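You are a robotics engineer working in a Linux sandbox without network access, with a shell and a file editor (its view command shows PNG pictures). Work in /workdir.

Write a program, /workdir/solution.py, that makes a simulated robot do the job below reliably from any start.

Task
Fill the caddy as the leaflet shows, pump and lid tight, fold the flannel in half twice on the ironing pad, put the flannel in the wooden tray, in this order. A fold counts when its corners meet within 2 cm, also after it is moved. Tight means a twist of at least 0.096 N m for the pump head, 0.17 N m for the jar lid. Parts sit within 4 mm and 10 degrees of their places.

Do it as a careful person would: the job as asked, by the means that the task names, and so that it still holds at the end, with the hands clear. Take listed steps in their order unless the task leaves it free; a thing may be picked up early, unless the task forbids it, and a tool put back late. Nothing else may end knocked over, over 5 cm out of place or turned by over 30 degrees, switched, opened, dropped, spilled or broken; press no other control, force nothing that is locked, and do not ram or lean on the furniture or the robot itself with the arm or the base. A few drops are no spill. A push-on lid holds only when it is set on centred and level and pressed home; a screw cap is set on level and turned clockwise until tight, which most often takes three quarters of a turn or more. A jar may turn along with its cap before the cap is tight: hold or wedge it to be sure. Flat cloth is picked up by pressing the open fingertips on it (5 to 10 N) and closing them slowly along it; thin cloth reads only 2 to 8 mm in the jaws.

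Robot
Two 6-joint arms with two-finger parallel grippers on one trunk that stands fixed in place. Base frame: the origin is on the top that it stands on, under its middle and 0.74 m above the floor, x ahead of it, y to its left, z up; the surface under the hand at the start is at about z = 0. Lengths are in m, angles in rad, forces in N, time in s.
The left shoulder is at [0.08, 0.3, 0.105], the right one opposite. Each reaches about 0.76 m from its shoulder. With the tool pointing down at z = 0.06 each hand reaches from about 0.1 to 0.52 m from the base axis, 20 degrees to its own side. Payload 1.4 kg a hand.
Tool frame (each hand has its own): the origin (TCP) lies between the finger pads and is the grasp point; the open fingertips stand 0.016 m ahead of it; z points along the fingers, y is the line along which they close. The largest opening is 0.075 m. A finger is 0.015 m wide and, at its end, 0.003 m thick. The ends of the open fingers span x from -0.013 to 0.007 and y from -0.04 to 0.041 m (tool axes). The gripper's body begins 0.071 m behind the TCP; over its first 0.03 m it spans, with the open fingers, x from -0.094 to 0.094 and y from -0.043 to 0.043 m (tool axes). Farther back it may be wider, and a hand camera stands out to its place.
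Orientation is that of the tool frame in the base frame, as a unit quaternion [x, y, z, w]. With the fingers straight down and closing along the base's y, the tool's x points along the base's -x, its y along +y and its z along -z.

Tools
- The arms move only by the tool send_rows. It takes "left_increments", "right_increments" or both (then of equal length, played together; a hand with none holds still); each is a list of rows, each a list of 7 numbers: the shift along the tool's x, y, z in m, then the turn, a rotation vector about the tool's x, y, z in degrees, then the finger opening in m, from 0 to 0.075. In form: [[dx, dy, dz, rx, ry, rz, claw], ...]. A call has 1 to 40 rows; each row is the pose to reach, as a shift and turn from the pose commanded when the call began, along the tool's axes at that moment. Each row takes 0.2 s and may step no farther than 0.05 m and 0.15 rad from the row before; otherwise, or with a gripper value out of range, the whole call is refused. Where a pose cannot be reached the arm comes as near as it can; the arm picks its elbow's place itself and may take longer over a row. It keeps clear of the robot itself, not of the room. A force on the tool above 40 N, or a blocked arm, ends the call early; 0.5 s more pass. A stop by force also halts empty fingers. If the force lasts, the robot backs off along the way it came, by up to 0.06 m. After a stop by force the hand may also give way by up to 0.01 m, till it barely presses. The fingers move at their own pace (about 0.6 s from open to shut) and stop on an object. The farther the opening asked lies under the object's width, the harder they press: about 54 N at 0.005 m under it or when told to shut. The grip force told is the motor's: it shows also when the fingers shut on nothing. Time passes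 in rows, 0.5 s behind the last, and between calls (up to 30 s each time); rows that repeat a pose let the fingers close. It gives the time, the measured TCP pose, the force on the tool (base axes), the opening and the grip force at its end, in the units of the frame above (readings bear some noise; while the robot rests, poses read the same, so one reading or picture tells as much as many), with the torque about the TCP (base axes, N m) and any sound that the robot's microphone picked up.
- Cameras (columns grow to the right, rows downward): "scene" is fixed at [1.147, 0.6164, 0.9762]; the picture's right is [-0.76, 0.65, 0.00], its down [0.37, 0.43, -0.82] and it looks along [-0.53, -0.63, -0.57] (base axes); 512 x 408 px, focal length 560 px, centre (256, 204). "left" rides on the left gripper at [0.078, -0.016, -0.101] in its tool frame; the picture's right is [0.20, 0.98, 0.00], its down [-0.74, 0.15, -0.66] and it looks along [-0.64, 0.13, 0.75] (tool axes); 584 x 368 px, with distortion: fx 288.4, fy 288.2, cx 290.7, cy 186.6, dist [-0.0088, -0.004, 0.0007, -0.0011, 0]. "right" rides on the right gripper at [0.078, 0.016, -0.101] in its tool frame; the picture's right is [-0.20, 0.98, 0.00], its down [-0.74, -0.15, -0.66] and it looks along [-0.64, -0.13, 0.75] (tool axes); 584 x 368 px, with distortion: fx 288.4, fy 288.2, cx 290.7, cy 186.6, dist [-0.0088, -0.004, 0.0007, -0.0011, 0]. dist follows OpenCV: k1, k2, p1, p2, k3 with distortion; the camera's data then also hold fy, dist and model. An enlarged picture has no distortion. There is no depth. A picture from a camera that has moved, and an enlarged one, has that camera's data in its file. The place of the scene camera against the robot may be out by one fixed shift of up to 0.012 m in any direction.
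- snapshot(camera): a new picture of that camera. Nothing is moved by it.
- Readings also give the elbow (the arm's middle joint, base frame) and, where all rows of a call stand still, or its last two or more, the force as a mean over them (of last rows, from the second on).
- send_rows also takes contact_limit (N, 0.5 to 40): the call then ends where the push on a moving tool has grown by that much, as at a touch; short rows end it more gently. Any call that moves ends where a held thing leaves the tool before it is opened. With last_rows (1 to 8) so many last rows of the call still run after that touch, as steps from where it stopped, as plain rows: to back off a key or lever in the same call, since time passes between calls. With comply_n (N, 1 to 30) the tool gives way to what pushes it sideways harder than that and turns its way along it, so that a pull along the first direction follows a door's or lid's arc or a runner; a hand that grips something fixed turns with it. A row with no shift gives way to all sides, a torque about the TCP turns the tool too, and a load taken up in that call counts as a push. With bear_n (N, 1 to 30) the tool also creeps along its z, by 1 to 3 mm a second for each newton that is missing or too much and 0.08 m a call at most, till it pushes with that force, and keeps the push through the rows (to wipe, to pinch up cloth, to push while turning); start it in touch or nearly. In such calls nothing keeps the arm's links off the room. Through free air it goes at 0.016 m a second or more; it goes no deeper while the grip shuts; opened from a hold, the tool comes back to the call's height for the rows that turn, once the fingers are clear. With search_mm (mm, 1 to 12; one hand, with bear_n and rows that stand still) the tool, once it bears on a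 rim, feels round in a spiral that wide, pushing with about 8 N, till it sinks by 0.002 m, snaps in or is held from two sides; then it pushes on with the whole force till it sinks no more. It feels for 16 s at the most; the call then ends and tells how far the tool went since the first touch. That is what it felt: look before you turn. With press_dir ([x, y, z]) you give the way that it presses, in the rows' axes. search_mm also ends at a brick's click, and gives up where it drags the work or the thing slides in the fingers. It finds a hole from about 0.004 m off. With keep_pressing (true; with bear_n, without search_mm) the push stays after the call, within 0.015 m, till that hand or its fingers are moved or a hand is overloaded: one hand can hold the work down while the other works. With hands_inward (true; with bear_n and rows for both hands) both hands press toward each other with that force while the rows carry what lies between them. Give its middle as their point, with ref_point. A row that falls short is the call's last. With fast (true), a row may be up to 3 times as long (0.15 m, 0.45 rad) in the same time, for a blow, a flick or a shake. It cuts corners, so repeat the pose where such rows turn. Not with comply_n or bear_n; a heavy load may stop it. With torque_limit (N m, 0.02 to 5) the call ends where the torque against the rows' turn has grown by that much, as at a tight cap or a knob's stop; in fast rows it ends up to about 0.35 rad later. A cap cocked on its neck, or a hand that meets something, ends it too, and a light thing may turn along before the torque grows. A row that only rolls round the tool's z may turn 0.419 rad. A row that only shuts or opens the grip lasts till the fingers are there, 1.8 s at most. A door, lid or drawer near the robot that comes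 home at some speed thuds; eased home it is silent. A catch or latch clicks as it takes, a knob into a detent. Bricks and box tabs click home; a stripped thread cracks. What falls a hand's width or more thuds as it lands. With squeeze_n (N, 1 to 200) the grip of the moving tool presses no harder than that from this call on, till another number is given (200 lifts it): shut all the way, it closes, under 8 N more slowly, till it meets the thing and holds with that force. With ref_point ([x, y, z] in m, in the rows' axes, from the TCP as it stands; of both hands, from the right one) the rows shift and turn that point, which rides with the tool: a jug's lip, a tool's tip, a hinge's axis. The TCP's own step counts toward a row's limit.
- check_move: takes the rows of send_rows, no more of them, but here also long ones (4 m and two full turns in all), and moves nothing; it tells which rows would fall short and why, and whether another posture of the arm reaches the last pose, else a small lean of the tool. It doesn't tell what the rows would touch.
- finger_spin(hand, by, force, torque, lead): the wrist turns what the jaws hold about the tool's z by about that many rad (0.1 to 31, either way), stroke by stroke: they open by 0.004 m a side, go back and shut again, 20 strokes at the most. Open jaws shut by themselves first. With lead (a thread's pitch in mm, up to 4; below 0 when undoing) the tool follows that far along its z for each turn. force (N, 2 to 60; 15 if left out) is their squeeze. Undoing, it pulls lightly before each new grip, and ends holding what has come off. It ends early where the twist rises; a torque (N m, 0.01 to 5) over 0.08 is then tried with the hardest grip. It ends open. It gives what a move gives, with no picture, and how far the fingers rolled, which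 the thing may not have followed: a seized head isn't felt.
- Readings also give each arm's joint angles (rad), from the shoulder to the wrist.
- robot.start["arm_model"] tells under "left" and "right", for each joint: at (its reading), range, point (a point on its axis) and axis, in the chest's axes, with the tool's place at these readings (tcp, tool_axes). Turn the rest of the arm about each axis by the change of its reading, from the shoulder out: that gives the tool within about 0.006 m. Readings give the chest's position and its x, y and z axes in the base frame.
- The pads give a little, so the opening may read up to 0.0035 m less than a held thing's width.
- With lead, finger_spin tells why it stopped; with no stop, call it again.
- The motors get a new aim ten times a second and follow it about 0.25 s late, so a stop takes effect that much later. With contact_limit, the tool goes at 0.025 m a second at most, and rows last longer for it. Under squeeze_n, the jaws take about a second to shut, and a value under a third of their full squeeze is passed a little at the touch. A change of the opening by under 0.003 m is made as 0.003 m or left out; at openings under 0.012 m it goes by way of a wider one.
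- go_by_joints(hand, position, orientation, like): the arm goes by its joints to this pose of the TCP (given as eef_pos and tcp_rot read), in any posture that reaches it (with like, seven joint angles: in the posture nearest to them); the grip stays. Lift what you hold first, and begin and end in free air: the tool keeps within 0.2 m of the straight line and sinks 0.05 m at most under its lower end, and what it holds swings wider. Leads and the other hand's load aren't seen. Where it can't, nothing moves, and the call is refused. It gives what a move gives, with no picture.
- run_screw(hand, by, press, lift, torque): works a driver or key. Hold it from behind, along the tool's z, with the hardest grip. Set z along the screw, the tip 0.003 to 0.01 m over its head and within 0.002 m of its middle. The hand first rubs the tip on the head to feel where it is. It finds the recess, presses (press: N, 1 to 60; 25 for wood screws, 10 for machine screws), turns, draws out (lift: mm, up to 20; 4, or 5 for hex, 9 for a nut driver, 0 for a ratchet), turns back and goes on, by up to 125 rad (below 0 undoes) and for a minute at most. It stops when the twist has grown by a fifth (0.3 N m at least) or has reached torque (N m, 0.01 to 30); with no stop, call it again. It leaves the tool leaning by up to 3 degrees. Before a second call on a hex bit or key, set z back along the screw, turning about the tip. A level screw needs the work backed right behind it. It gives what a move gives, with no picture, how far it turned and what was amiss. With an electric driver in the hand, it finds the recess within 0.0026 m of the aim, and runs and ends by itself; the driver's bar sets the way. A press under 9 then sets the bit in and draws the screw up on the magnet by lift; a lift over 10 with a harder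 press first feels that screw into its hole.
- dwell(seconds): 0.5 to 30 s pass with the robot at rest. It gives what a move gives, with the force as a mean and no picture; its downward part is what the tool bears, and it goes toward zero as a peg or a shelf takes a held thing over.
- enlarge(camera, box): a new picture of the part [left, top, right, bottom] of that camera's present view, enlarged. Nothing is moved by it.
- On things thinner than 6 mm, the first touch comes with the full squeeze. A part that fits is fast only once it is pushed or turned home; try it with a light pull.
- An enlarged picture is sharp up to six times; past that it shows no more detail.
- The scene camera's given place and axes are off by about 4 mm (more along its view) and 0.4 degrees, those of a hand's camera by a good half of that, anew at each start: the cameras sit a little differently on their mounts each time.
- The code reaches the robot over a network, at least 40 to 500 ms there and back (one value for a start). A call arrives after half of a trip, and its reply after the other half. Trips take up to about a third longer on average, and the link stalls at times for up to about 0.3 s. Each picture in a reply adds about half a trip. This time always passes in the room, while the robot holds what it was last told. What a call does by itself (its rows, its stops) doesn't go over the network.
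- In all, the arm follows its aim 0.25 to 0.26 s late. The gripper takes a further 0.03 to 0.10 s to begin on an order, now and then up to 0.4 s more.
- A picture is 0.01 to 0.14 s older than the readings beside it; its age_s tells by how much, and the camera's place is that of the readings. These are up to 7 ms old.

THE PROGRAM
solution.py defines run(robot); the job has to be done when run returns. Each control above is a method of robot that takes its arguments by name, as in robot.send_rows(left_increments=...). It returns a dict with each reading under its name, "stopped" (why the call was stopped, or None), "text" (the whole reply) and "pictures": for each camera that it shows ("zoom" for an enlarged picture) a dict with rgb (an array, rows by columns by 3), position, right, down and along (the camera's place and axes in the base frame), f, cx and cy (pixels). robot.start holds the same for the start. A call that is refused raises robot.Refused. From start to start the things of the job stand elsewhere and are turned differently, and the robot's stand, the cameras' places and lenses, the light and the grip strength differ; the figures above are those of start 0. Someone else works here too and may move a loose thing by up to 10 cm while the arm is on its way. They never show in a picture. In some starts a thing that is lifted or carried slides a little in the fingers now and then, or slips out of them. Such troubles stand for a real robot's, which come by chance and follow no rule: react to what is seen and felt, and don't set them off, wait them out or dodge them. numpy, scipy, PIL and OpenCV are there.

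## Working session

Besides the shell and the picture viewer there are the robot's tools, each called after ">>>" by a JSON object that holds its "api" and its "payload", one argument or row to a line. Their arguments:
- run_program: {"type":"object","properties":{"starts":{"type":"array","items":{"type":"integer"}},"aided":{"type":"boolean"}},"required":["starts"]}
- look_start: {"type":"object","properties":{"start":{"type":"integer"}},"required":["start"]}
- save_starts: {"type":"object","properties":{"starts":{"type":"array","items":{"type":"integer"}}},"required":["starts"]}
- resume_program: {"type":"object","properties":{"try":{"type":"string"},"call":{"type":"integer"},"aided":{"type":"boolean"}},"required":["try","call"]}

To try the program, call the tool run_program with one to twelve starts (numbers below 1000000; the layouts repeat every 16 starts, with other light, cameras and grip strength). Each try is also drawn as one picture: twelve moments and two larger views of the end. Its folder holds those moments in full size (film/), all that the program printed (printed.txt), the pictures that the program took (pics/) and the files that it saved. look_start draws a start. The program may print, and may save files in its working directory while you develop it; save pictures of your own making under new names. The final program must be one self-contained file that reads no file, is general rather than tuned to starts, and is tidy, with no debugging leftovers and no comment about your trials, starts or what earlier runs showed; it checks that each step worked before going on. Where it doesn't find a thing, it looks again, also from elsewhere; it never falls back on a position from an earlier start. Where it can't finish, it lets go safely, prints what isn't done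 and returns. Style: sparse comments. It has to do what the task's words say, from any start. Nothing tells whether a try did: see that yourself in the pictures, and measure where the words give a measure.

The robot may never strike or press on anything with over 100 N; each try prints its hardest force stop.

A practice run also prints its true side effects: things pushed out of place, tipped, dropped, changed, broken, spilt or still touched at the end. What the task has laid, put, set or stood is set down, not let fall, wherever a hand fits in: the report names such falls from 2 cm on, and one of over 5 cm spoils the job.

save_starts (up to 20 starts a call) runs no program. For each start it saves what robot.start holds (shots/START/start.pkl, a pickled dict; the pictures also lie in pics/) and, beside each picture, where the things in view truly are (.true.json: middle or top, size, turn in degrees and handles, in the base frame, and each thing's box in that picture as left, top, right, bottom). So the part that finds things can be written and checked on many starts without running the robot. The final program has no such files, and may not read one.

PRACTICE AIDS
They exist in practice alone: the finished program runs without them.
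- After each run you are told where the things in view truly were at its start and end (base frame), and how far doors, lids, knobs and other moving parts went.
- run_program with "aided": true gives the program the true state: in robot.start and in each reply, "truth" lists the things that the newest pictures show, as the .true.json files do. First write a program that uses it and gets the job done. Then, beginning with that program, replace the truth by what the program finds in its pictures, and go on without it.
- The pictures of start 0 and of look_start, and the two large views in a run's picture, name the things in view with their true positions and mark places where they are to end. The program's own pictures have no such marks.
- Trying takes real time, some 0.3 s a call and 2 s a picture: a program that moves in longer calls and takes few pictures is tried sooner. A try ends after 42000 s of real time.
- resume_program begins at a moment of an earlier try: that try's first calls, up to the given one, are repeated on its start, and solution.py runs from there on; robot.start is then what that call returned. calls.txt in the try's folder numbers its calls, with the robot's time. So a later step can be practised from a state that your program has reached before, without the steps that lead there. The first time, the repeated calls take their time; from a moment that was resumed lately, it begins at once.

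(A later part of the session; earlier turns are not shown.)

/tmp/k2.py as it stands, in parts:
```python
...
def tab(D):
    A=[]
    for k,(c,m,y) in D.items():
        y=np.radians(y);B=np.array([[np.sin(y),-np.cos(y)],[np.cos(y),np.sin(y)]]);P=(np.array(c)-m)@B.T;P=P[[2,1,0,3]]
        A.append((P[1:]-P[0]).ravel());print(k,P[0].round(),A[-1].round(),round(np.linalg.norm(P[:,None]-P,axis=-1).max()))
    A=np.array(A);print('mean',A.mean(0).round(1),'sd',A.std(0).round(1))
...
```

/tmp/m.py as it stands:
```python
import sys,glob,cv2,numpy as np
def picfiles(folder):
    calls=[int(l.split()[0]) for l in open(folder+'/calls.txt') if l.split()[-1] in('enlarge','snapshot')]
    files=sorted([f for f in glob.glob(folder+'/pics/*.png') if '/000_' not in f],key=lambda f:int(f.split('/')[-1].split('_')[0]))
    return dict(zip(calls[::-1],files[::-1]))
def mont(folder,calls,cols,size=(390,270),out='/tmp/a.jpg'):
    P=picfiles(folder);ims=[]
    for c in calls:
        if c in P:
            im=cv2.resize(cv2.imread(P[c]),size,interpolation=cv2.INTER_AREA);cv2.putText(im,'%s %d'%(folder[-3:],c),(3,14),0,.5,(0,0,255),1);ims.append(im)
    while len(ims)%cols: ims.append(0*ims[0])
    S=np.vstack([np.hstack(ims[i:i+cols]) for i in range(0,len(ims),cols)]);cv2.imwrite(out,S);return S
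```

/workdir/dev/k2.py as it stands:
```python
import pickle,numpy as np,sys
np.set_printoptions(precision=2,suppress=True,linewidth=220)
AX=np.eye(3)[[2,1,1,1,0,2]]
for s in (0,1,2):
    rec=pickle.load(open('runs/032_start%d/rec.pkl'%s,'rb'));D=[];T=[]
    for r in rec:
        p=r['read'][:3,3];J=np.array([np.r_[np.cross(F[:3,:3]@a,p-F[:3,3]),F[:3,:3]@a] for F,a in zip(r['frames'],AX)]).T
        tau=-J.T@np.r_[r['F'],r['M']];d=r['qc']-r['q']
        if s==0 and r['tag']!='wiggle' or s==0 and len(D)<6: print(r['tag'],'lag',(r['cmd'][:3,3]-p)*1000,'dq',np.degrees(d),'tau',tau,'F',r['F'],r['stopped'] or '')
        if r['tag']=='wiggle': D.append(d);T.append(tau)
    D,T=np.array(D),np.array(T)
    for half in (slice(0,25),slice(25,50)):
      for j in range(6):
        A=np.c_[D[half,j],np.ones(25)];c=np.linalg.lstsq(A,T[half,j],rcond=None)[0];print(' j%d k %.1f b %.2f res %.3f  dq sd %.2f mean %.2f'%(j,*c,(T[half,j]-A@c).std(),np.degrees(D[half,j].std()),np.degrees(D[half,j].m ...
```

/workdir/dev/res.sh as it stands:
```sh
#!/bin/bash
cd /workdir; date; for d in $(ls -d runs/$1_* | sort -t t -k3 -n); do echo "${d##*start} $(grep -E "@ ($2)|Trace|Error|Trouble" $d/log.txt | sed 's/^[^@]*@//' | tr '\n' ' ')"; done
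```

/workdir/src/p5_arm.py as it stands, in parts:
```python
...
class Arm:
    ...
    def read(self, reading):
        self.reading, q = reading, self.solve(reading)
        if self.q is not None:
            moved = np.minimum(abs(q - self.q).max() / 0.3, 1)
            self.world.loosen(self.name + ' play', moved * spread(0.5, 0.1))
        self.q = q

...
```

```bash
cd /workdir; cat > /tmp/k3.py <<'E'
exec(open('/tmp/k2.py').read().split("D52=")[0])
D56={400:([[187,177],[198,166],[184,143],[197,167]],(232,62),82),401:([[170,115],[183,130],[176,125],[181,110]],(232,30),89),402:([[193,163],[187,159],[190,157],[201,156]],(230,54),79),
403:([[228,176],[222,171],[222,177],[204,151]],(256,71),80),404:([[330,180],[332,184],[327,178],[327,167]],(364,76),77),405:([[263,195],[272,193],[263,194],[261,188]],(295,86),77),
406:([[215,159],[210,156],[211,152],[221,155]],(302,93),118),407:([[251,134],[255,134],[253,135],[251,126]],(344,77),122),408:([[345,169],[353,168],[344,163],[350,159]],(368,60),73),
409:([[132,135],[133,135],[128,128],[131,123]],(190,40),94),410:([[270,134],[269,134],[265,129],[274,121]],(339,40),94),411:([[218,154],[227,178],[217,156],[234,202]],(266,85),79)}
tab(D56)
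E
python /tmp/k3.py; python - <<'E'
exec(open('/tmp/m.py').read())
for st in (400,401,403,411,407):
    P=picfiles('runs/056_start%d'%st);print(st,' '.join('%d%s'%(c,P[c].split('_')[-1][0]) for c in sorted(P)[-40:]))
E
```

```text
400 [-59.  74.] [11. 25. -2. 34. 10. 26.] 34
401 [-58.  94.] [  7.   5.  -6. -10.   5. -15.] 20
402 [-59.  93.] [-3.  1.  2.  6. 11.  1.] 14
403 [-52.  98.] [  1.  -6.   6.   0. -13. -29.] 35
404 [-59.  91.] [  4.   7.   2.   3.   2. -11.] 18
405 [-55.  98.] [ 9.  1. -0.  1. -1. -6.] 12
406 [-53.  95.] [ 1.  4.  7.  4. 10. -2.] 11
407 [-46.  97.] [ 1. -2. -2.  0. -6. -7.] 9
408 [-53.  91.] [ 7.  7. -1.  6.  7. -2.] 11
409 [-56.  92.] [ 5.  7.  4.  7.  3. -5.] 12
410 [-68.  94.] [ 4.  5.  5.  5.  8. -9.] 14
411 [-62.  60.] [ 6. 24.  1. -2.  8. 48.] 51
mean [ 4.4  6.5  1.5  4.5  3.7 -0.8] sd [ 3.8  8.7  3.7 10.   7.  19. ]
400 525z 527r 528z 530l 531z 533l 534z 544z 548z 553z 559r 560s 561z 562z 564r 565z 567r 568z 574z 578l 579z 584z 588r 589s 590z 591z 593l 594z 600l 605z 610r 611s 612z 613z 615l 616z 622r 623s 624z 625z
401 738z 739z 741r 742z 744r 745z 750z 754l 755z 759z 763r 764s 765z 766z 768l 769z 775l 777r 778z 782l 784l 791s 794r 795s 796z 797z 799l 800z 806l 811z 816r 817s 818z 819z 821l 822z 828r 829s 830z 831z
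403 510z 512r 513z 515l 516z 518l 519z 529z 533z 538z 544r 545s 546z 547z 549r 550z 552r 553z 558z 562l 563z 568z 572r 573s 574z 575z 577l 578z 584l 589z 594r 595s 596z 597z 599l 600z 606r 607s 608z 609z
411 540z 542r 543z 545l 546z 548l 549z 559z 563z 568z 574r 575s 576z 577z 579r 580z 582r 583z 589z 593l 594z 600z 604r 605s 606z 607z 609l 610z 616l 621z 626r 627s 628z 629z 631l 632z 638r 639s 640z 641z
407 514z 516r 517z 519l 520z 522l 523z 534z 538z 543z 549r 550s 551z 552z 554r 555z 557r 558z 564z 568l 569z 574z 578r 579s 580z 581z 583l 584z 590l 595z 600r 601s 602z 603z 605l 606z 612r 613s 614z 615z
```

```bash
cd /workdir; python - <<'E'
exec(open('/tmp/m.py').read())
S=[mont('runs/056_start%d'%st,c,5,(384,260)) for st,c in ((400,[591,593,600,605,615]),(411,[607,609,616,621,631]),(401,[766,768,775,784,797]),(401,[799,806,811,819,821]),(403,[547,575,577,584,599]))]
cv2.imwrite('/tmp/a.jpg',np.vstack(S))
E
for s in 400 411; do tail -36 runs/056_start$s/calls.txt | head -14 | tr '\n' ';'; echo; done
```

```text
590 971.4 s enlarge;591 971.8 s enlarge;592 975.5 s send_rows;593 975.8 s snapshot;594 976.1 s enlarge;595 978.8 s send_rows;596 979.9 s send_rows;597 981.0 s send_rows;598 982.0 s send_rows;599 983.1 s send_rows;600 983.3 s snapshot;601 986.1 s send_rows;602 987.2 s send_rows;603 988.6 s send_rows;
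606 1058.3 s enlarge;607 1058.8 s enlarge;608 1062.4 s send_rows;609 1062.8 s snapshot;610 1063.3 s enlarge;611 1065.9 s send_rows;612 1067.0 s send_rows;613 1068.6 s send_rows;614 1069.6 s send_rows;615 1070.7 s send_rows;616 1071.0 s snapshot;617 1075.4 s send_rows;618 1076.6 s send_rows;619 1078.0 s send_rows;
```

View /tmp/a.jpg

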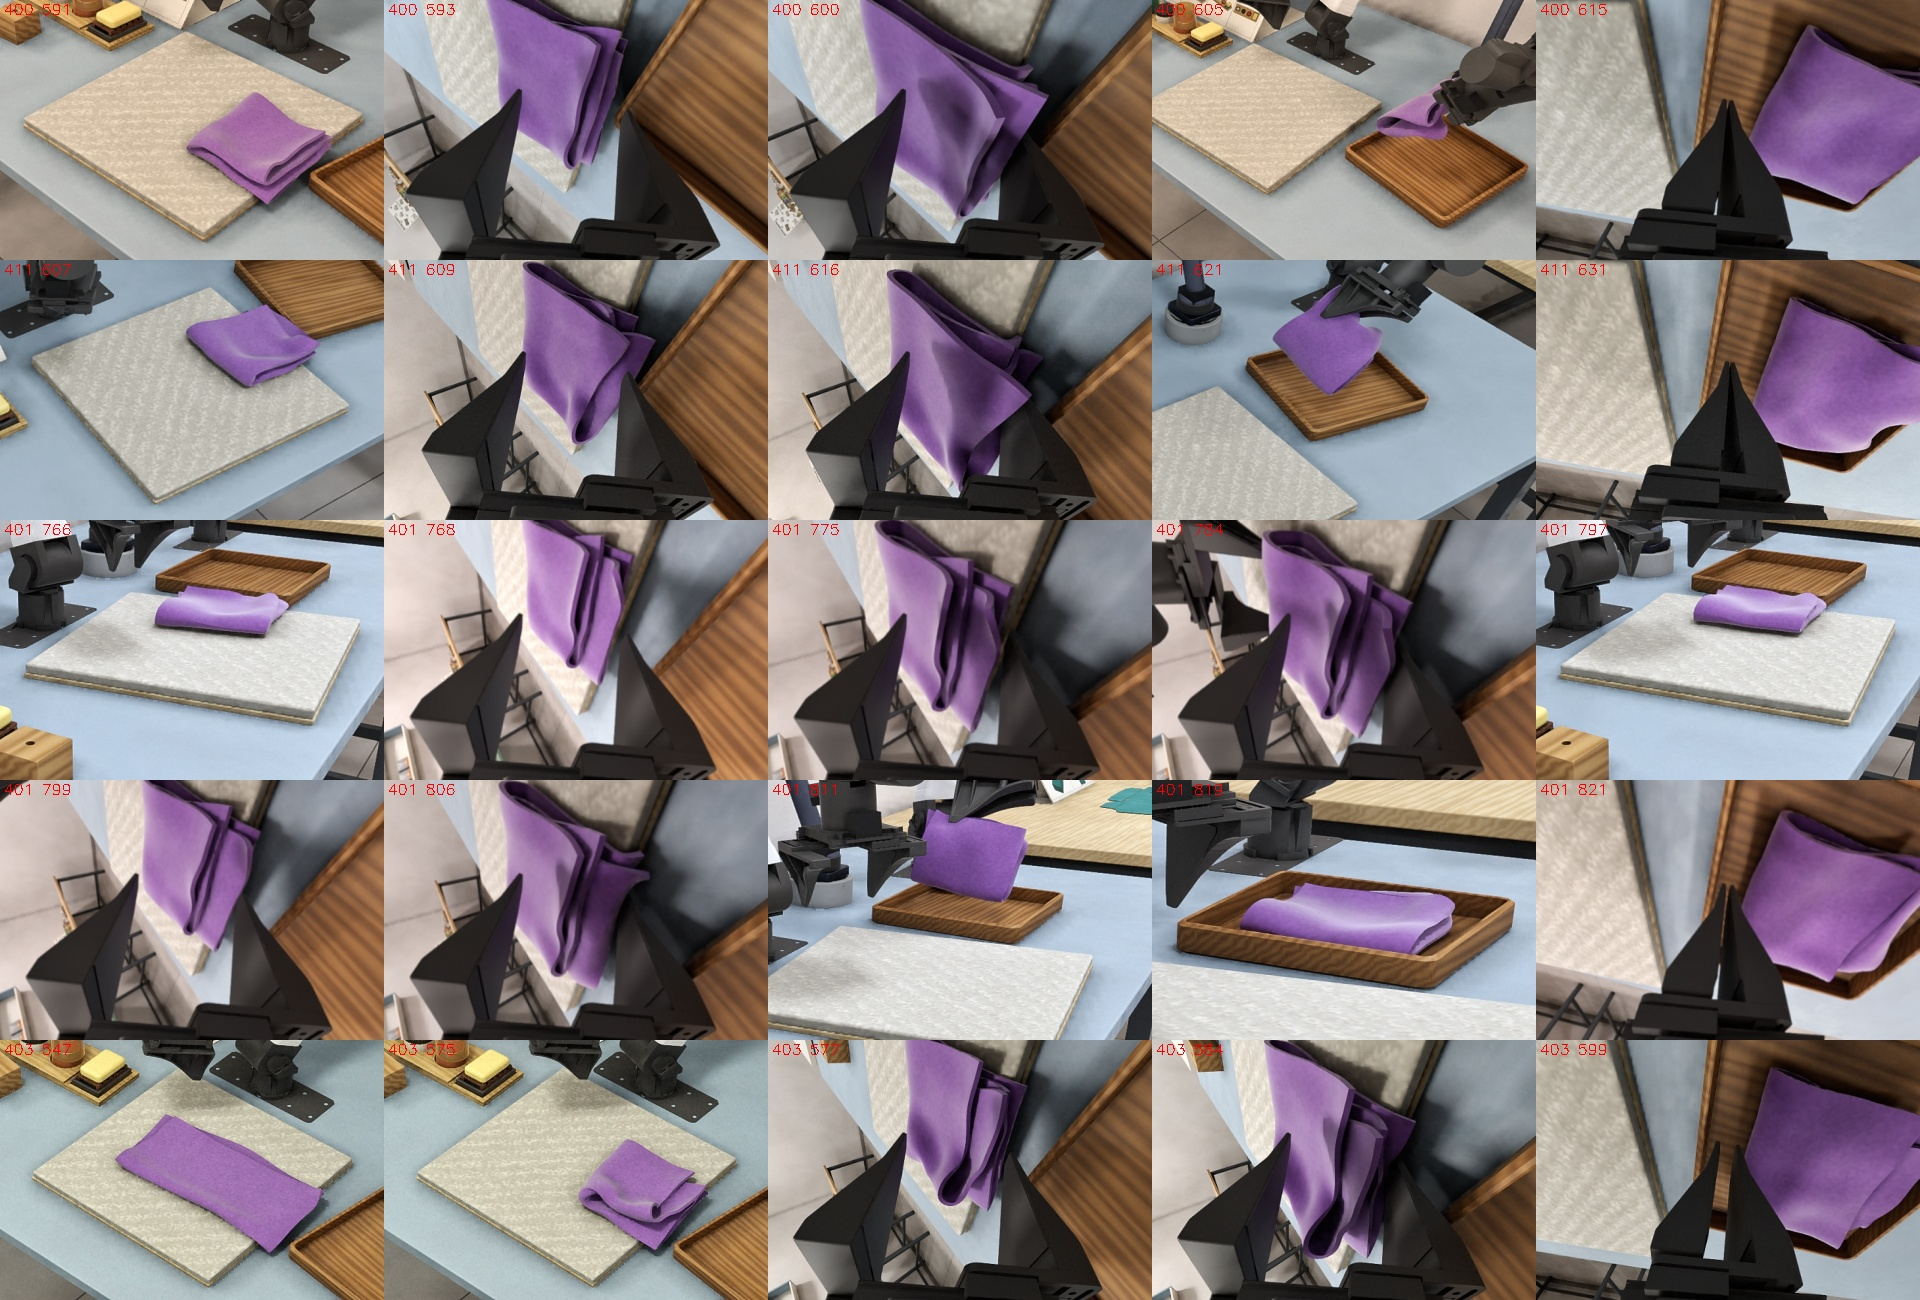

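```bash
cd /workdir; cat > /tmp/v2.py <<'E'
exec(open('/tmp/m.py').read())
def stage(folder):
    P=picfiles(folder);cs=sorted(P);kind=''.join(P[c].split('_')[-1][0] for c in cs)
    i=kind.rfind('rszzrzrzzlzzrszzlz')
    return [cs[i+k] for k in (3,6,8,9,11,15,16)] if i>=0 else None
if __name__=='__main__':
    S=[]
    for a in sys.argv[1:]:
        f='runs/0%s_start%s'%({'3':52,'4':56,'2':48}[a[0]],a);c=stage(f);print(a,c)
        if c: S.append(mont(f,c[1:],6,(325,235)))
    cv2.imwrite('/tmp/a.jpg',np.vstack(S))
E
python /tmp/v2.py 403 401 308 307 405 408; dev/res.sh 051 'PU|OV|SH|nip r' | cut -c1-250
```

```text
403 [547, 552, 558, 562, 568, 575, 577]
401 [739, 744, 750, 754, 759, 766, 768]
308 [550, 555, 561, 565, 571, 578, 580]
307 [540, 545, 552, 556, 563, 570, 572]
405 [564, 569, 576, 580, 585, 592, 594]
408 [544, 549, 556, 560, 565, 572, 574]
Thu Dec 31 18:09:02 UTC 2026
176  nip r [-20,1] w4.4  nip r [1,30] w11.1  OV 10  PU [9,10,9,2] z [22,38,44,52] 9  SH l35 w10.0 [-1,-16,40] 
178  nip r [-19,0] w4.2  nip r [2,27] w11.1  OV 3  OV 10  PU [9,11,10,0] z [25,37,42,49] 14  SH l35 w9.2 [-1,-17,41] 
180  nip r [-19,1] w4.0  nip r [0,30] w11.6  OV 4  OV 4  OV 12  PU [14,15,27,13] z [21,37,40,50] 18  SH l51 w9.6 [-1,-15,42] 
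181  nip r [-18,0] w4.3  nip r [1,30] w11.6  OV 11  PU [11,11,22,4] z [25,37,44,48] 18  SH l49 w9.4 [0,-13,40] 
182  nip r [-22,1] w4.3  nip r [2,32] w8.8  OV 7  OV 7  OV 8  PU [9,8,3,-6] z [25,37,40,47] 17  SH l45 w9.4 [-2,-14,41] 
183  nip r [-19,-1] w4.0  nip r [2,29] w11.5  OV 19  PU [10,12,24,9] z [25,33,39,49] 15  SH l49 w9.5 [-1,-15,41] 
184  nip r [-17,0] w4.2  nip r [2,30] w9.9  OV 17  PU [8,6,24,9] z [25,31,39,44] 21  SH l45 w9.1 [-1,-15,43] 
185  nip r [-20,-1] w3.9  nip r [1,28] w11.7  OV 11  PU [11,13,8,1] z [24,38,42,48] 14  SH l55 w9.3 [0,-13,44] 
202  nip r [-19,0] w4.3  nip r [3,29] w7.5  OV 5  OV 6  OV 15  PU [9,19,12,11] z [25,39,40,52] 15  SH l49 w9.5 [-1,-13,41] 
205  nip r [-19,-1] w4.1  nip r [5,33] w7.2  OV 12  PU [9,14,11,1] z [24,34,39,50] 13  SH l45 w9.2 [-1,-16,41] 
209  nip r [-19,-1] w4.2  nip r [2,26] w8.2  OV 6  OV 10  PU [10,9,13,2] z [25,34,40,48] 13  SH l51 w9.0 [-1,-14,42] 
211  nip r [-19,0] w4.3  nip r [1,28] w8.3  OV 6  OV 11  PU [12,13,20,7] z [24,36,44,48] 14  SH l47 w9.2 [0,-14,42] 
```

View /tmp/a.jpg

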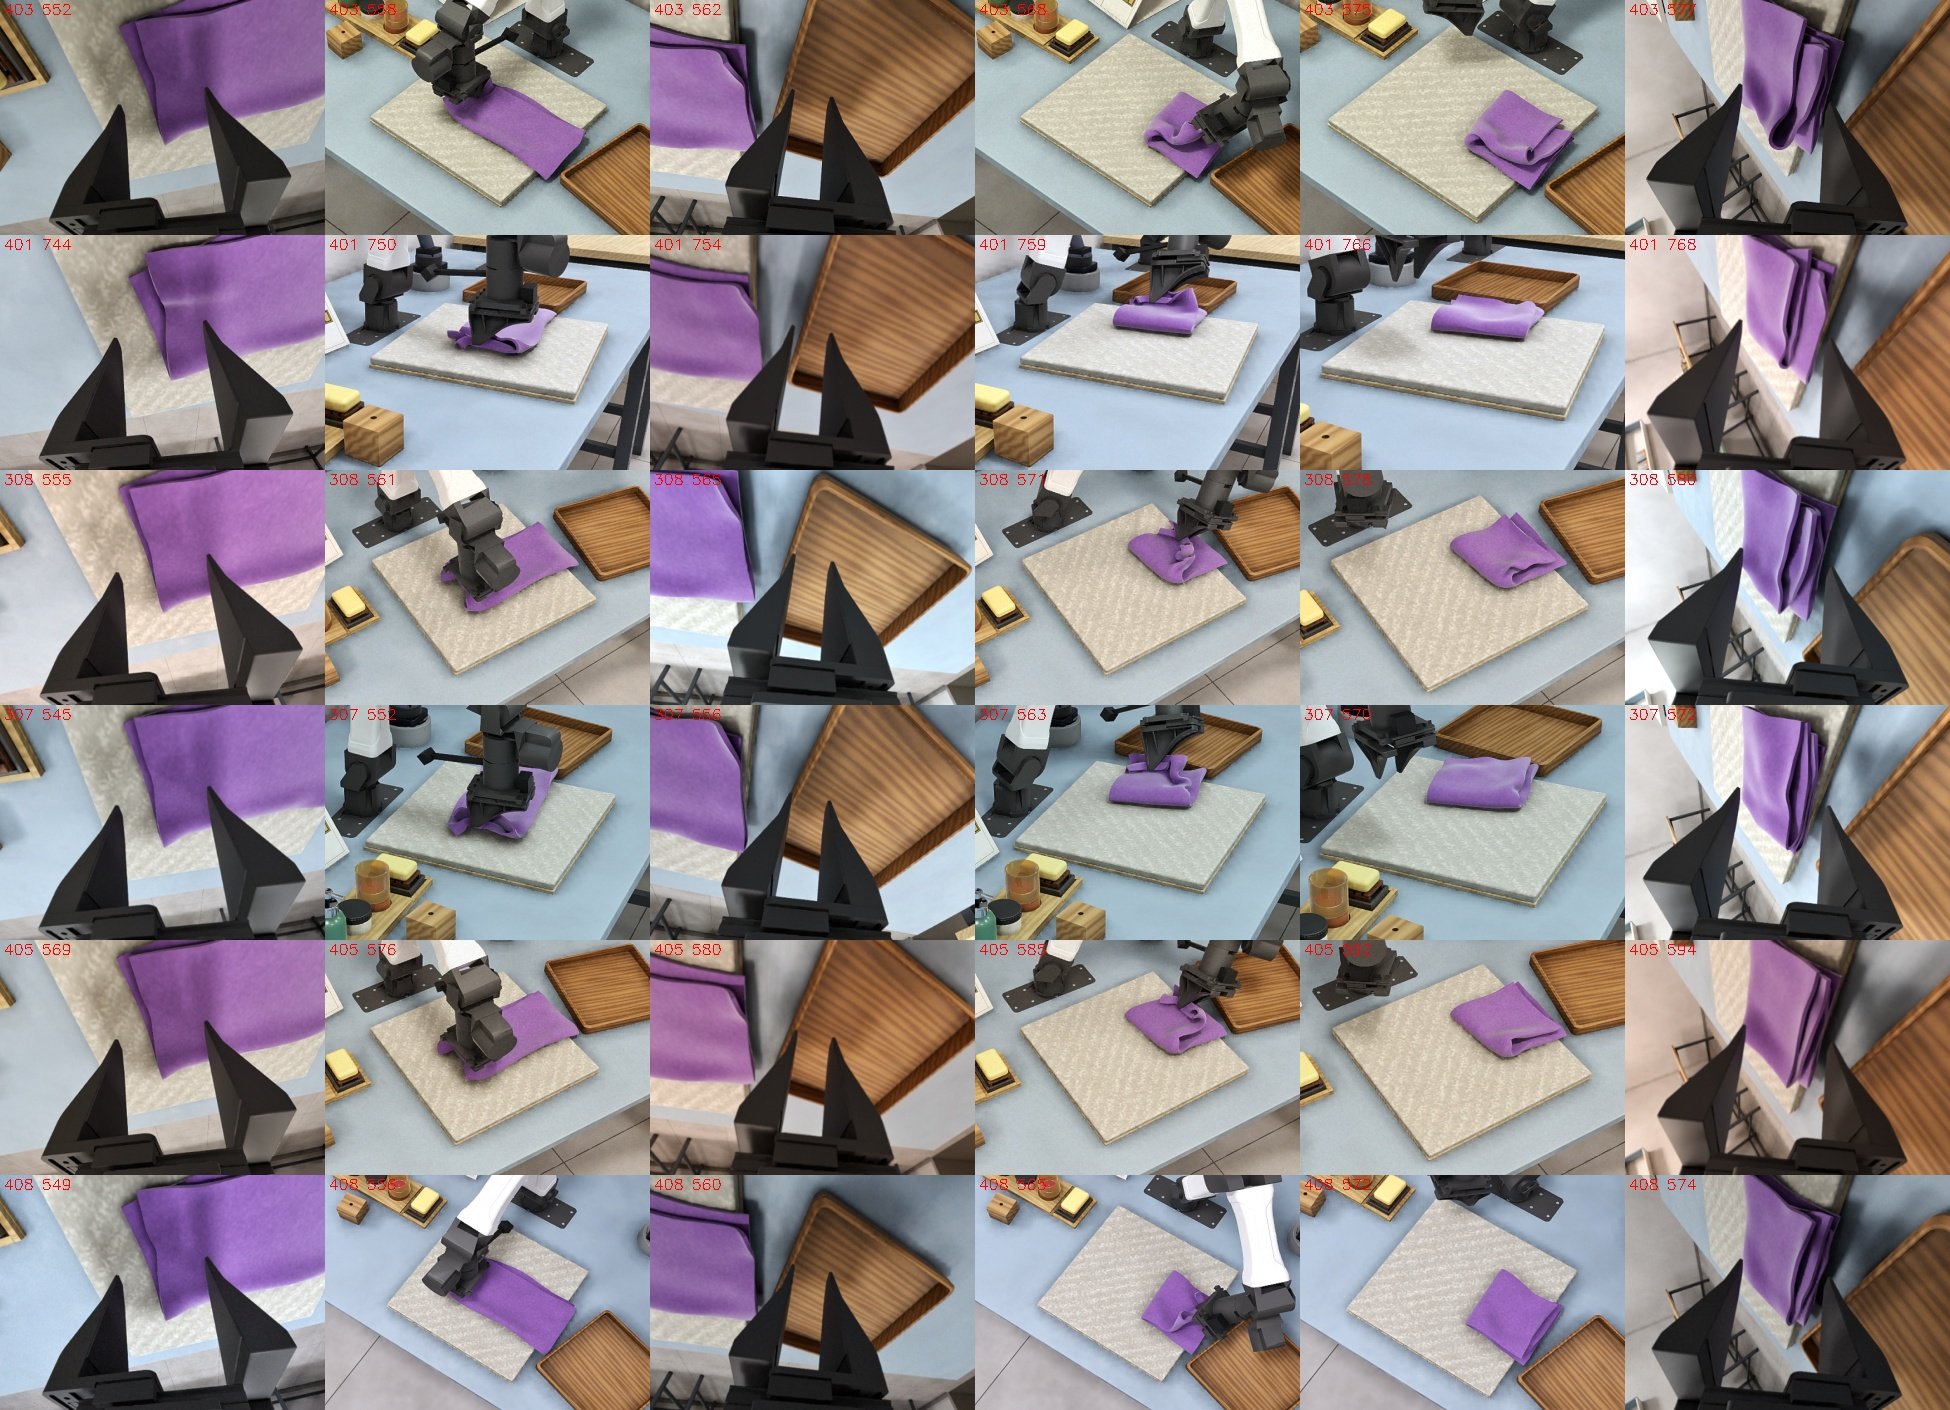

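```bash
cd /workdir; cat src/p8_cloth.py
```

```text
# ---------------------------------------------------------------- the flannel
# u runs away from the robot and v to its left, both along the cloth's sides.

SIDE = 0.282
SPAN = 0.207
PAD = 0.1645


def heading(direction):
    return np.arctan2(direction[1], direction[0])


def at_height(p, z):
    return p * [1, 1, 0] + z * MM * Z


def arc(A, B):
    """Poses that carry a hem over from A to B without dragging the cloth below."""
    shares = np.linspace(0, 1, 7)[1:, None]
    shares = 0.6 * shares + 0.2 * (1 - np.cos(np.pi * shares))
    rise = 0.035 * (np.sin(np.pi * shares) + 1 - abs(2 * shares - 1))
    return posed(A @ small(shares * between(A, B)), tips(A) + shares * (tips(B) - tips(A)) + rise * Z)


class Outline:
    """The flannel's outline in a view, where no arm is in front of it."""

    def __init__(self, view):
        fine = cv2.resize(view.purple, None, fx=2, fy=2, interpolation=cv2.INTER_CUBIC)
        if not view.cloth.any():
            raise Trouble('the flannel is not in sight')
        level = max(0.3 * np.median(view.purple[view.cloth]), 0.05)
        patches = cv2.findContours((fine > level).astype(np.uint8), cv2.RETR_EXTERNAL, cv2.CHAIN_APPROX_NONE)[0]
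        least = max([1000] + [0.15 * cv2.contourArea(patch) for patch in patches])
        patches = [(patch[:, 0] - 0.5) / 2 for patch in patches if cv2.contourArea(patch) > least]
        if not patches:
            raise Trouble('the flannel is not in sight')
        uv = np.array([np.vstack([np.roll(patch, k, 0) for patch in patches]) for k in (0, 6, -6)])
        self.eye, self.open = place_of(view.T), view.holds(uv[0]) & ~view.look_up(view.covered, uv[0])
        self.rays = np.dstack([(uv - view.centre) / view.f, np.ones(uv.shape[:2])]) @ view.T[:3, :3].T

    def points(self, z):
        return self.eye + self.rays * (z * MM - self.eye[2]) / self.rays[..., 2:]

    def extent(self, u, low, high):
        """The least rectangle round it: its middle, its axis nearest to u, and its sizes along and across that."""
        P = np.array([self.points(z)[0, self.open | (self.open.mean() < 0.3)] for z in (low, high)])
        angle = cv2.minAreaRect(P[0, :, :2].astype(np.float32) / MM)[2] * DEG
        axes = turn(Z, heading(u) + wrap(angle - heading(u), np.pi / 2))[:3, :3]
        first, last = (P @ axes).min(1).max(0), (P @ axes).max(1).min(0)
        return at_height(axes @ (first + last) / 2, 0), axes[:, 0], (last - first)[:2]

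    def beyond(self, point, outward, low, high, reach=0.035):
        """How far outward of the point the side beside it lies; a side that faces the camera shows its low edge."""
        P = self.points(low if (self.eye - point) @ outward > 0 else high) - point
        beside = (abs(P[0] @ np.cross(Z, outward)) < 15 * MM) & (abs(P[0] @ outward) < reach)
        beside &= self.open & (abs(unit(P[1] - P[2]) @ outward) < 0.5)
        return np.median(P[0, beside] @ outward) if beside.sum() > 10 else 0

    def corner(self, guess, inward, insets, high, reach=0.035):
        """A corner near the guess, from where its two sides lie at these distances from it."""
        for _ in range(2):
            for a, b, inset in zip(inward, inward[::-1], insets):
                guess = guess - a * self.beyond(guess + inset * MM * b, -a, 23.5, high, reach)
        return at_height(guess, 0)


class Flannel:
    """Folds the flannel toward the robot with both hands, then from right to left, and takes it to the tray."""

    def __init__(self, world, eyes, right, left):
        self.world, self.eyes, self.right, self.left = world, eyes, right, left
        self.u = X

    @property
    def axes(self):
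        return self.u, np.cross(Z, self.u)

    def look(self, arm):
        self.eyes.look([self.eyes.hand(arm), self.eyes.around(self.world['pad'], 0.19)])

    def outline(self, *names):
        corners = [carry(self.world[name], 1.15 * SHAPES[name].points) for name in names]
        view = self.eyes.zoom(np.vstack(corners + [points + 0.04 * Z for points in corners]))
        self.world.aim(view)
        return Outline(view)

    def close_up(self, spot):
        """The outline as the left hand's camera sees it from over a spot."""
        arm, T = self.left, aimed(heading(self.u), 0)
        arm.go(arm.within_reach((shift(at_height(spot, 185) - place_of(T @ arm.mount)) @ T)[None])[0])
        view = self.eyes.hand(arm)
        self.eyes.look([view, self.eyes.around(self.world['pad'], 0.19)])
        return Outline(view)

    def drift(self, name, least=4 * MM):
        """How the pad or the tray has been moved since the last look, or None."""
        before = self.world[name]
        self.eyes.look([self.eyes.around(before, 0.21)])
        after = self.world[name]
        if norm(place_of(after) - place_of(before)) > least:
            return shift(place_of(after)) @ turn(Z, wrap(yaw_of(after) - yaw_of(before), np.pi / 2)) @ shift(-place_of(before))

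    def level(self, arm, p, yaw, room=0.25):
        """Fingertips level at p and closing across the bearing yaw, as upright as the joints allow."""
        poses = posed(aimed(heading(self.u) + yaw * DEG, np.arange(0, 46, 2) * DEG), p)
        rooms = [arm.joints(poses @ shift(side * Y))[1] for side in (-0.03, 0, 0.03)]
        return poses[np.minimum(np.min(rooms, 0), room).argmax()]

    def hover(self, arm, T, width):
        """Looks from over a pose, which tells how the arm errs there."""
        arm.claw, arm.gripping = width, False
        arm.go(arm.within_reach(raised(T, 0.04)[None])[0])
        self.look(arm)

    @staticmethod
    def pinch(arm, T, width, inner, force, least):
        """Presses the open fingertips on the cloth and shuts them; the finger on the inner side keeps its place."""
        def press(rows):
            return arm.send(rows, bear_n=force, press_dir=(-arm.command[2, :3]).tolist(), squeeze_n=40)

        for force in (force, force + 1, force + 3):
            arm.glide(raised(T, 7 * MM), 8 * MM)
            arm.settle(raised(T, 6 * MM), END, 0.7 * MM, 2)
            press([[0] * 6 + [width]] * 8)
            arm.claw, arm.gripping = 0, True
            for _ in range(5):
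                way = inner @ arm.command[:3, :3] / 2
                claws = np.r_[np.arange(arm.width - 8 * MM, 13 * MM, -8 * MM), 0, 0, 0]
                shifts = np.outer(arm.width + 8 * MM - np.maximum(claws - 8 * MM, 6 * MM), way)
                if press(np.c_[shifts, 0 * shifts, claws].tolist()):
                    break
            if arm.width > least * MM:
                return
            arm.jaws(width)
            arm.glide(raised(arm.pose, 0.025))
            arm.command = arm.reading
        raise Trouble('the %s hand gets no hold of the flannel' % arm.name)

    @staticmethod
    def carry(ways, step=12 * MM, settle=0):
        arrived = move(ways, step)
        for _ in range(settle):
            if arrived and max(norm(tips(way[-1]) - arm.tip) for arm, way in ways.items()) > 1.5 * MM:
                arrived = move({arm: [posed(arm.pose, tips(way[-1]))] for arm, way in ways.items()}, trust=0.9)
        if not arrived or min(arm.width for arm in ways) < MM:
            raise Trouble('the flannel was not carried through: %s' % (next(iter(ways)).halted or 'it slipped'))

    def lift(self, arms, height):
        self.carry({arm: [raised(arm.pose, height)] for arm in arms})
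        for arm in arms:
            arm.command = arm.reading

    def lay(self, goals):
        """Carries what the hands hold over to these poses, and after the pad should that be moved meanwhile."""
        self.carry({arm: arc(arm.pose, goal) for arm, goal in goals.items()}, 15 * MM, 2)
        drift = self.drift('pad')
        if drift is not None:
            self.u = drift[:3, :3] @ self.u
            self.carry({arm: [raised(goal, 0.02), raised(drift @ goal, 0.02), drift @ goal] for arm, goal in goals.items()}, settle=2)

    @staticmethod
    def let_go(arms, width, back):
        for arm in arms:
            arm.claw, arm.gripping = width, False
        play({arm: np.array([arm.solve(arm.command)] * 3) for arm in arms})
        for arm in arms:
            move({arm: [raised(arm.pose @ shift(-away * Z), up) for away, up in ((0.03, 0.003), (back, 0.04))]})

    def give_up(self):
        """Lowers whatever cloth the hands hold, and lets it go."""
        arms = [arm for arm in (self.right, self.left) if arm.gripping]
        if arms:
            move({arm: [posed(arm.pose, at_height(arm.tip, min(arm.tip[2] / MM + 8, 50)))] for arm in arms}, trust=1)
            self.let_go(arms, 0.05, 0.04)

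    def park(self, arm):
        spot, yaw = ((0.19, 0, 0), 0) if arm is self.left else ((0.14, -0.04, 0), -40)
        rest = posed(aimed(yaw * DEG, 0), at_height(arm.foot + spot, 125))
        if norm(arm.tip - tips(rest)) > 0.03:
            arm.go(arm.within_reach(rest[None])[0])

    def stand_clear(self):
        self.park(self.left)
        self.park(self.right)

    def far_grips(self):
        """The right hand takes the far side next to its corner, the left hand takes its corner on the diagonal."""
        corners = carry(self.world['flannel'], CORNERS * MM) + 25 * MM * Z
        self.u = unit(np.cross(corners[2] - corners[3], Z))
        u, v = self.axes
        return (leaned(self.level(self.right, corners[0] + 43 * MM * v - 16 * MM * u, -90, 0.05), -u, 3),
                leaned(self.level(self.left, corners[1] - 21.5 * MM * unit(u + v), -45), -unit(u + v), 3)), corners

    def near_grips(self, middle, held):
        """Where the hands lay the far corners on the near ones; they lean so that the corners flop outward."""
        u, v = self.axes
        spots = [middle + (length + short * MM) * u + aside * MM * v for length, short, aside in zip(held, (1.5, 0.5), (-91.5, 113.5))]
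        tools = [posed(aimed(heading(u) - yaw * DEG, 0), at_height(p, 42)) for p, yaw in zip(spots, (90, 135))]
        return [leaned(T, T[:3, 1], 40) for T in tools]

    def pull(self, near):
        """The drag that brings the near side into reach, and the left side over the pad's edge, where a finger gets under it."""
        u, v = self.axes
        room = (place_of(self.world['pad']) - near) @ v + PAD - SIDE / 2
        return 0.07 * u + np.clip(room + 0.029, 0, 0.056) * v

    def first_fold(self):
        arms = right, left = self.right, self.left
        widths = 57 * MM, 67 * MM
        if 'flannel' not in self.world.things:
            about = shift(place_of(self.world['pad']))
            if not self.eyes.find('flannel', [self.eyes.around(about, 0.21)], about, 0.1, 0.5, 0.3):
                raise Trouble('the flannel does not lie flat')
        for i, arm in enumerate(arms):
            near = self.far_grips()[1][2:].mean(0)
            pull = self.pull(near)
            self.hover(arm, self.near_grips(near + pull, (0.043, 0.035))[i], 0.05)
            self.hover(arm, self.far_grips()[0][i], widths[i])
        grips, (u, v) = self.far_grips()[0], self.axes
        self.world.forget('flannel')
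        self.pinch(left, grips[1], widths[1], -unit(u + v), 6, 1.5)
        self.pinch(right, grips[0], widths[0], -u, 6, 1.5)
        if self.drift('pad', 8 * MM) is not None:
            raise Trouble('the pad was moved')
        self.lift(arms, 12 * MM)
        slack = SPAN - (left.tip - right.tip) @ v
        taut = {arm: shift(4 * MM * Z + side * slack / 2 * v) @ arm.pose for arm, side in zip(arms, (-1, 1))}
        self.carry({arm: [T, shift(pull + 8 * MM * Z) @ T] for arm, T in taut.items()}, settle=1)
        outline = self.outline('pad')
        near = [outline.corner(arm.tip - length * MM * u - side * inset * MM * v, (u, side * v), (22, 22), 27.3, 0.015)
                for arm, length, inset, side in zip(arms, (238.5, 247.5), (38, 35), (1, -1))]
        self.u = unit(np.cross(near[1] - near[0], Z))
        goals = self.near_grips(np.mean(near, 0), [SIDE - (arm.tip - p) @ self.u for arm, p in zip(arms, near)])
        self.carry({arm: [shift(15 * MM * Z - 20 * MM * u) @ arm.pose] for arm in arms})
        self.lay(dict(zip(arms, goals)))
        self.let_go(arms, 0.03, 0.036)

    def second_fold(self, outline, middle, size):
        arm, (u, v) = self.right, self.axes
        ends = [outline.corner(middle - size[0] / 2 * u - side * size[1] / 2 * v, (u, side * v), insets, 32.5)
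                for side, insets in ((1, (22, 25)), (-1, (45, 50)))]
        self.u = unit(np.cross(ends[1] - ends[0], Z))
        u, v = self.axes

        def landing(end, held):
            return leaned(posed(aimed(heading(u), 0), at_height(end + 0.046 * u - held * v, 50)), -v, 45)

        self.hover(arm, landing(ends[1] - 0.02 * v, 0.055), 0.05)
        grip = leaned(self.level(arm, at_height(ends[0] + 0.05 * u + 0.022 * v, 31), 0), v, 6)
        self.hover(arm, grip, OPEN)
        self.pinch(arm, grip, OPEN, v, 8, 5)
        if self.drift('pad', 8 * MM) is not None:
            raise Trouble('the pad was moved')
        self.lift([arm], 12 * MM)
        self.carry({arm: [shift(0.01 * Z - 0.02 * v) @ arm.pose]})
        end = ends[1] + ((arm.tip - ends[1]) @ v + 0.232) * v
        end = self.close_up(end - 0.07 * u + 0.045 * v).corner(end, (u, -v), (22, 22), 32) + 2.5 * MM * u + 6 * MM * v
        self.park(self.left)
        goal = landing(end, SIDE - (end - arm.tip) @ v)
        self.carry({arm: [shift(15 * MM * Z + 20 * MM * v) @ arm.pose]})
        self.lay({arm: goal})
        self.let_go([arm], 0.03, 0.07)

    def axes_of(self, name):
        T = self.world[name]
        self.u = turn(Z, heading(self.u) + wrap(yaw_of(T) - heading(self.u), np.pi / 2))[:3, 0]
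        return place_of(T), *self.axes

    def dustpan(self, lip, lean, width=OPEN):
        """The left hand leaning toward the pad, with its lower fingertip at the lip."""
        u, v = self.axes
        T = leaned(aimed(heading(u), 0), -v, lean)
        return posed(T, lip - width / 2 * T[:3, 1])

    def take_stack(self, outline):
        """The left hand slides under the stack's open end where that juts out over the pad, and shuts on all its layers."""
        left = self.left
        pad, u, v = self.axes_of('pad')
        middle, _, size = outline.extent(u, 23.5, 42)
        fold = middle - size[1] / 2 * v
        fold = fold - v * outline.beyond(fold, -v, 30, 36)

        def lip(out, z):
            pad = place_of(self.world['pad'])
            return at_height(middle - 0.03 * u + ((pad - middle) @ v + PAD + out * MM) * v, z)

        def freest(poses):
            return np.minimum(left.clearance(np.array(poses), OPEN, {'pad': 1}), 3 * MM).argmax()

        leans, outs = np.arange(55, 34, -2), np.arange(26, 9, -2)
        lean = leans[freest([self.dustpan(lip(12, 13), lean) for lean in leans])]
        self.hover(left, self.dustpan(lip(35, 14), lean), OPEN)
        if norm(place_of(self.world['pad']) - pad) > 8 * MM:
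            raise Trouble('the pad was moved')
        out = outs[freest([self.dustpan(lip(out, 14), lean) for out in outs])]
        left.glide(self.dustpan(lip(out, 14), lean), 10 * MM)
        left.settle(self.dustpan(lip(out, 12), lean), END, 2 * MM, 1)
        left.glide(self.dustpan(lip(5.5, 11), lean), 8 * MM)
        left.settle(self.dustpan(lip(5.5, 11), lean), END, MM, 2)
        self.push_out(fold, lip(13, 0) - 0.015 * u)
        self.shut(lip, lean)
        if left.width < 7.5 * MM:
            raise Trouble('the left hand gets no hold of the flannel')
        self.park(self.right)

    def push_out(self, fold, mark):
        """Pushes the stack by its fold, if need be, till the left hand's camera sees its open end at the mark."""
        arm, v, push = self.right, self.axes[1], 0

        def pusher(along, z=28):
            return posed(aimed(heading(-v), -18 * DEG), at_height(fold + along * v, z))

        for _ in range(4):
            view = self.eyes.hand(self.left)
            self.world.aim(view)
            short = -Outline(view).beyond(mark, v, 23, 23, 0.07)
            if short < 5.5 * MM:
                break
            if not push:
                self.hover(arm, pusher(-0.025), OPEN)
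                arm.glide(pusher(-0.025), 10 * MM)
                arm.settle(pusher(-0.025), END, MM, 2)
            push += short + 4 * MM * (not push)
            move({arm: [pusher(push)]}, 6 * MM)
        if push:
            move({arm: [pusher(push - 0.03, 30), pusher(push - 0.05, 90)]})

    def shut(self, lip, lean):
        left = self.left
        widths = np.linspace(OPEN, 0.012, 9)
        path = [self.dustpan(lip(out, z), lean, width) for out, z, width in zip(
            np.interp(range(9), (0, 2, 8), (5.5, 5, -8)), np.interp(range(9), (0, 2, 8), (14, 22, 40)), widths)]
        left.claw, left.gripping = 0, True
        left.send(np.c_[np.array(left.rows(left.joints(np.array(path))[0]))[:, :6], widths].tolist(), squeeze_n=40)
        left.jaws(0, 40)

    def to_tray(self, outline):
        """Lifts the stack by its open end and trails it down into the tray."""
        arm = self.left
        self.take_stack(outline)
        v = self.axes[1]
        self.carry({arm: [shift(0.03 * Z + 0.005 * v) @ arm.pose]})
        arm.command = arm.reading

        def over_tray(along, z, lean):
            middle, u, v = self.axes_of('tray')
            T = leaned(posed(aimed(heading(u), 0), at_height(middle - 0.028 * u + along * MM * v, z)), -v, lean)
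            return posed(turn(Z, 6 * DEG) @ T, tips(T) + (along - 45) * MM * np.tan(-6 * DEG) * u)

        self.carry({arm: [posed(arm.pose, at_height(arm.tip + 0.03 * v, 150)), over_tray(-35, 160, 45)]}, 18 * MM)
        self.drift('tray')
        self.carry({arm: [over_tray(*key) for key in ((-35, 160, 45), (-35, 120, 45), (0, 80, 45), (32, 45, 50), (45, 22, 50))]}, 11 * MM)
        self.let_go([arm], 0.04, 0.05)

    def square(self):
        """Pushes the stack by its fold against the tray's wall, which evens the layers at its open end."""
        arm = self.left

        def behind(along, z):
            middle, u, v = self.axes_of('tray')
            T = leaned(posed(aimed(heading(u), 0), at_height(middle - 0.018 * u + along * MM * v, z)), -v, 8)
            return arm.within_reach(T[None])[0]

        arm.claw = 2 * MM
        for _ in range(3):
            arm.go(behind(-89, 55))
            if 'tray' not in self.eyes.look([self.eyes.hand(arm), self.eyes.around(self.world['tray'], 0.15)]):
                break
        arm.stroke(behind(-89, 36))(behind(-89, 9))
        along = -30 if arm.tip[2] < 16 * MM else -71
        if along > -71:
            move({arm: [behind(along, 9)]}, 6 * MM)
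        move({arm: [behind(along - 18, arm.tip[2] / MM + 1), behind(along - 20, 65)]}, 8 * MM)

    def survey(self):
        """Finds what an arm has hidden so far, with the left arm swung out of the way if need be."""
        for bearing in (None, 60, -10, 90):
            if bearing is not None:
                self.left.go(posed(aimed(bearing * DEG, 0), at_height(self.left.foot + 0.22 * turn(Z, bearing * DEG)[:3, 0], 150)))
            if not self.missing():
                return
            self.eyes.find_furniture(self.eyes.scene())
            if not self.missing():
                return
        raise Trouble('not found: ' + ', '.join(self.missing()))

    def missing(self):
        return [name for name in ('flannel', 'pad', 'tray') if name not in self.world.things]

    def finish(self):
        """Does whichever step the flannel's outline calls for, till it lies folded in the tray."""
        world, reason, squared = self.world, 'the flannel is not in the tray', False
        self.eyes.strictness = 0.93
        self.stand_clear()
        self.survey()
        for _ in range(10):
            try:
                self.stand_clear()
                self.eyes.look([self.eyes.hand(self.right), self.eyes.scene()])
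                middle = self.outline('pad', 'tray').extent(self.u, 20, 30)[0]
                place = min(('pad', 'tray'), key=lambda name: norm(place_of(world[name]) - middle))
                outline = self.outline(place)
                middle, self.u, size = outline.extent(self.u, *((23.5, 40) if place == 'pad' else (10, 30)))
                if place == 'tray' and squared:
                    if size.max() < 0.2 and norm(place_of(world['tray']) - middle) < 0.05:
                        return
                    reason = 'the flannel does not lie folded in the tray'
                    break
                elif place == 'tray':
                    squared = True
                    self.square()
                elif size.min() > 0.21:
                    self.first_fold()
                elif size.max() > 0.21:
                    self.second_fold(outline, middle, size)
                else:
                    self.to_tray(outline)
            except Trouble as error:
                reason = str(error)
                self.give_up()
                self.eyes.find_leaflet([self.eyes.scene()])
        raise Trouble(reason)
```

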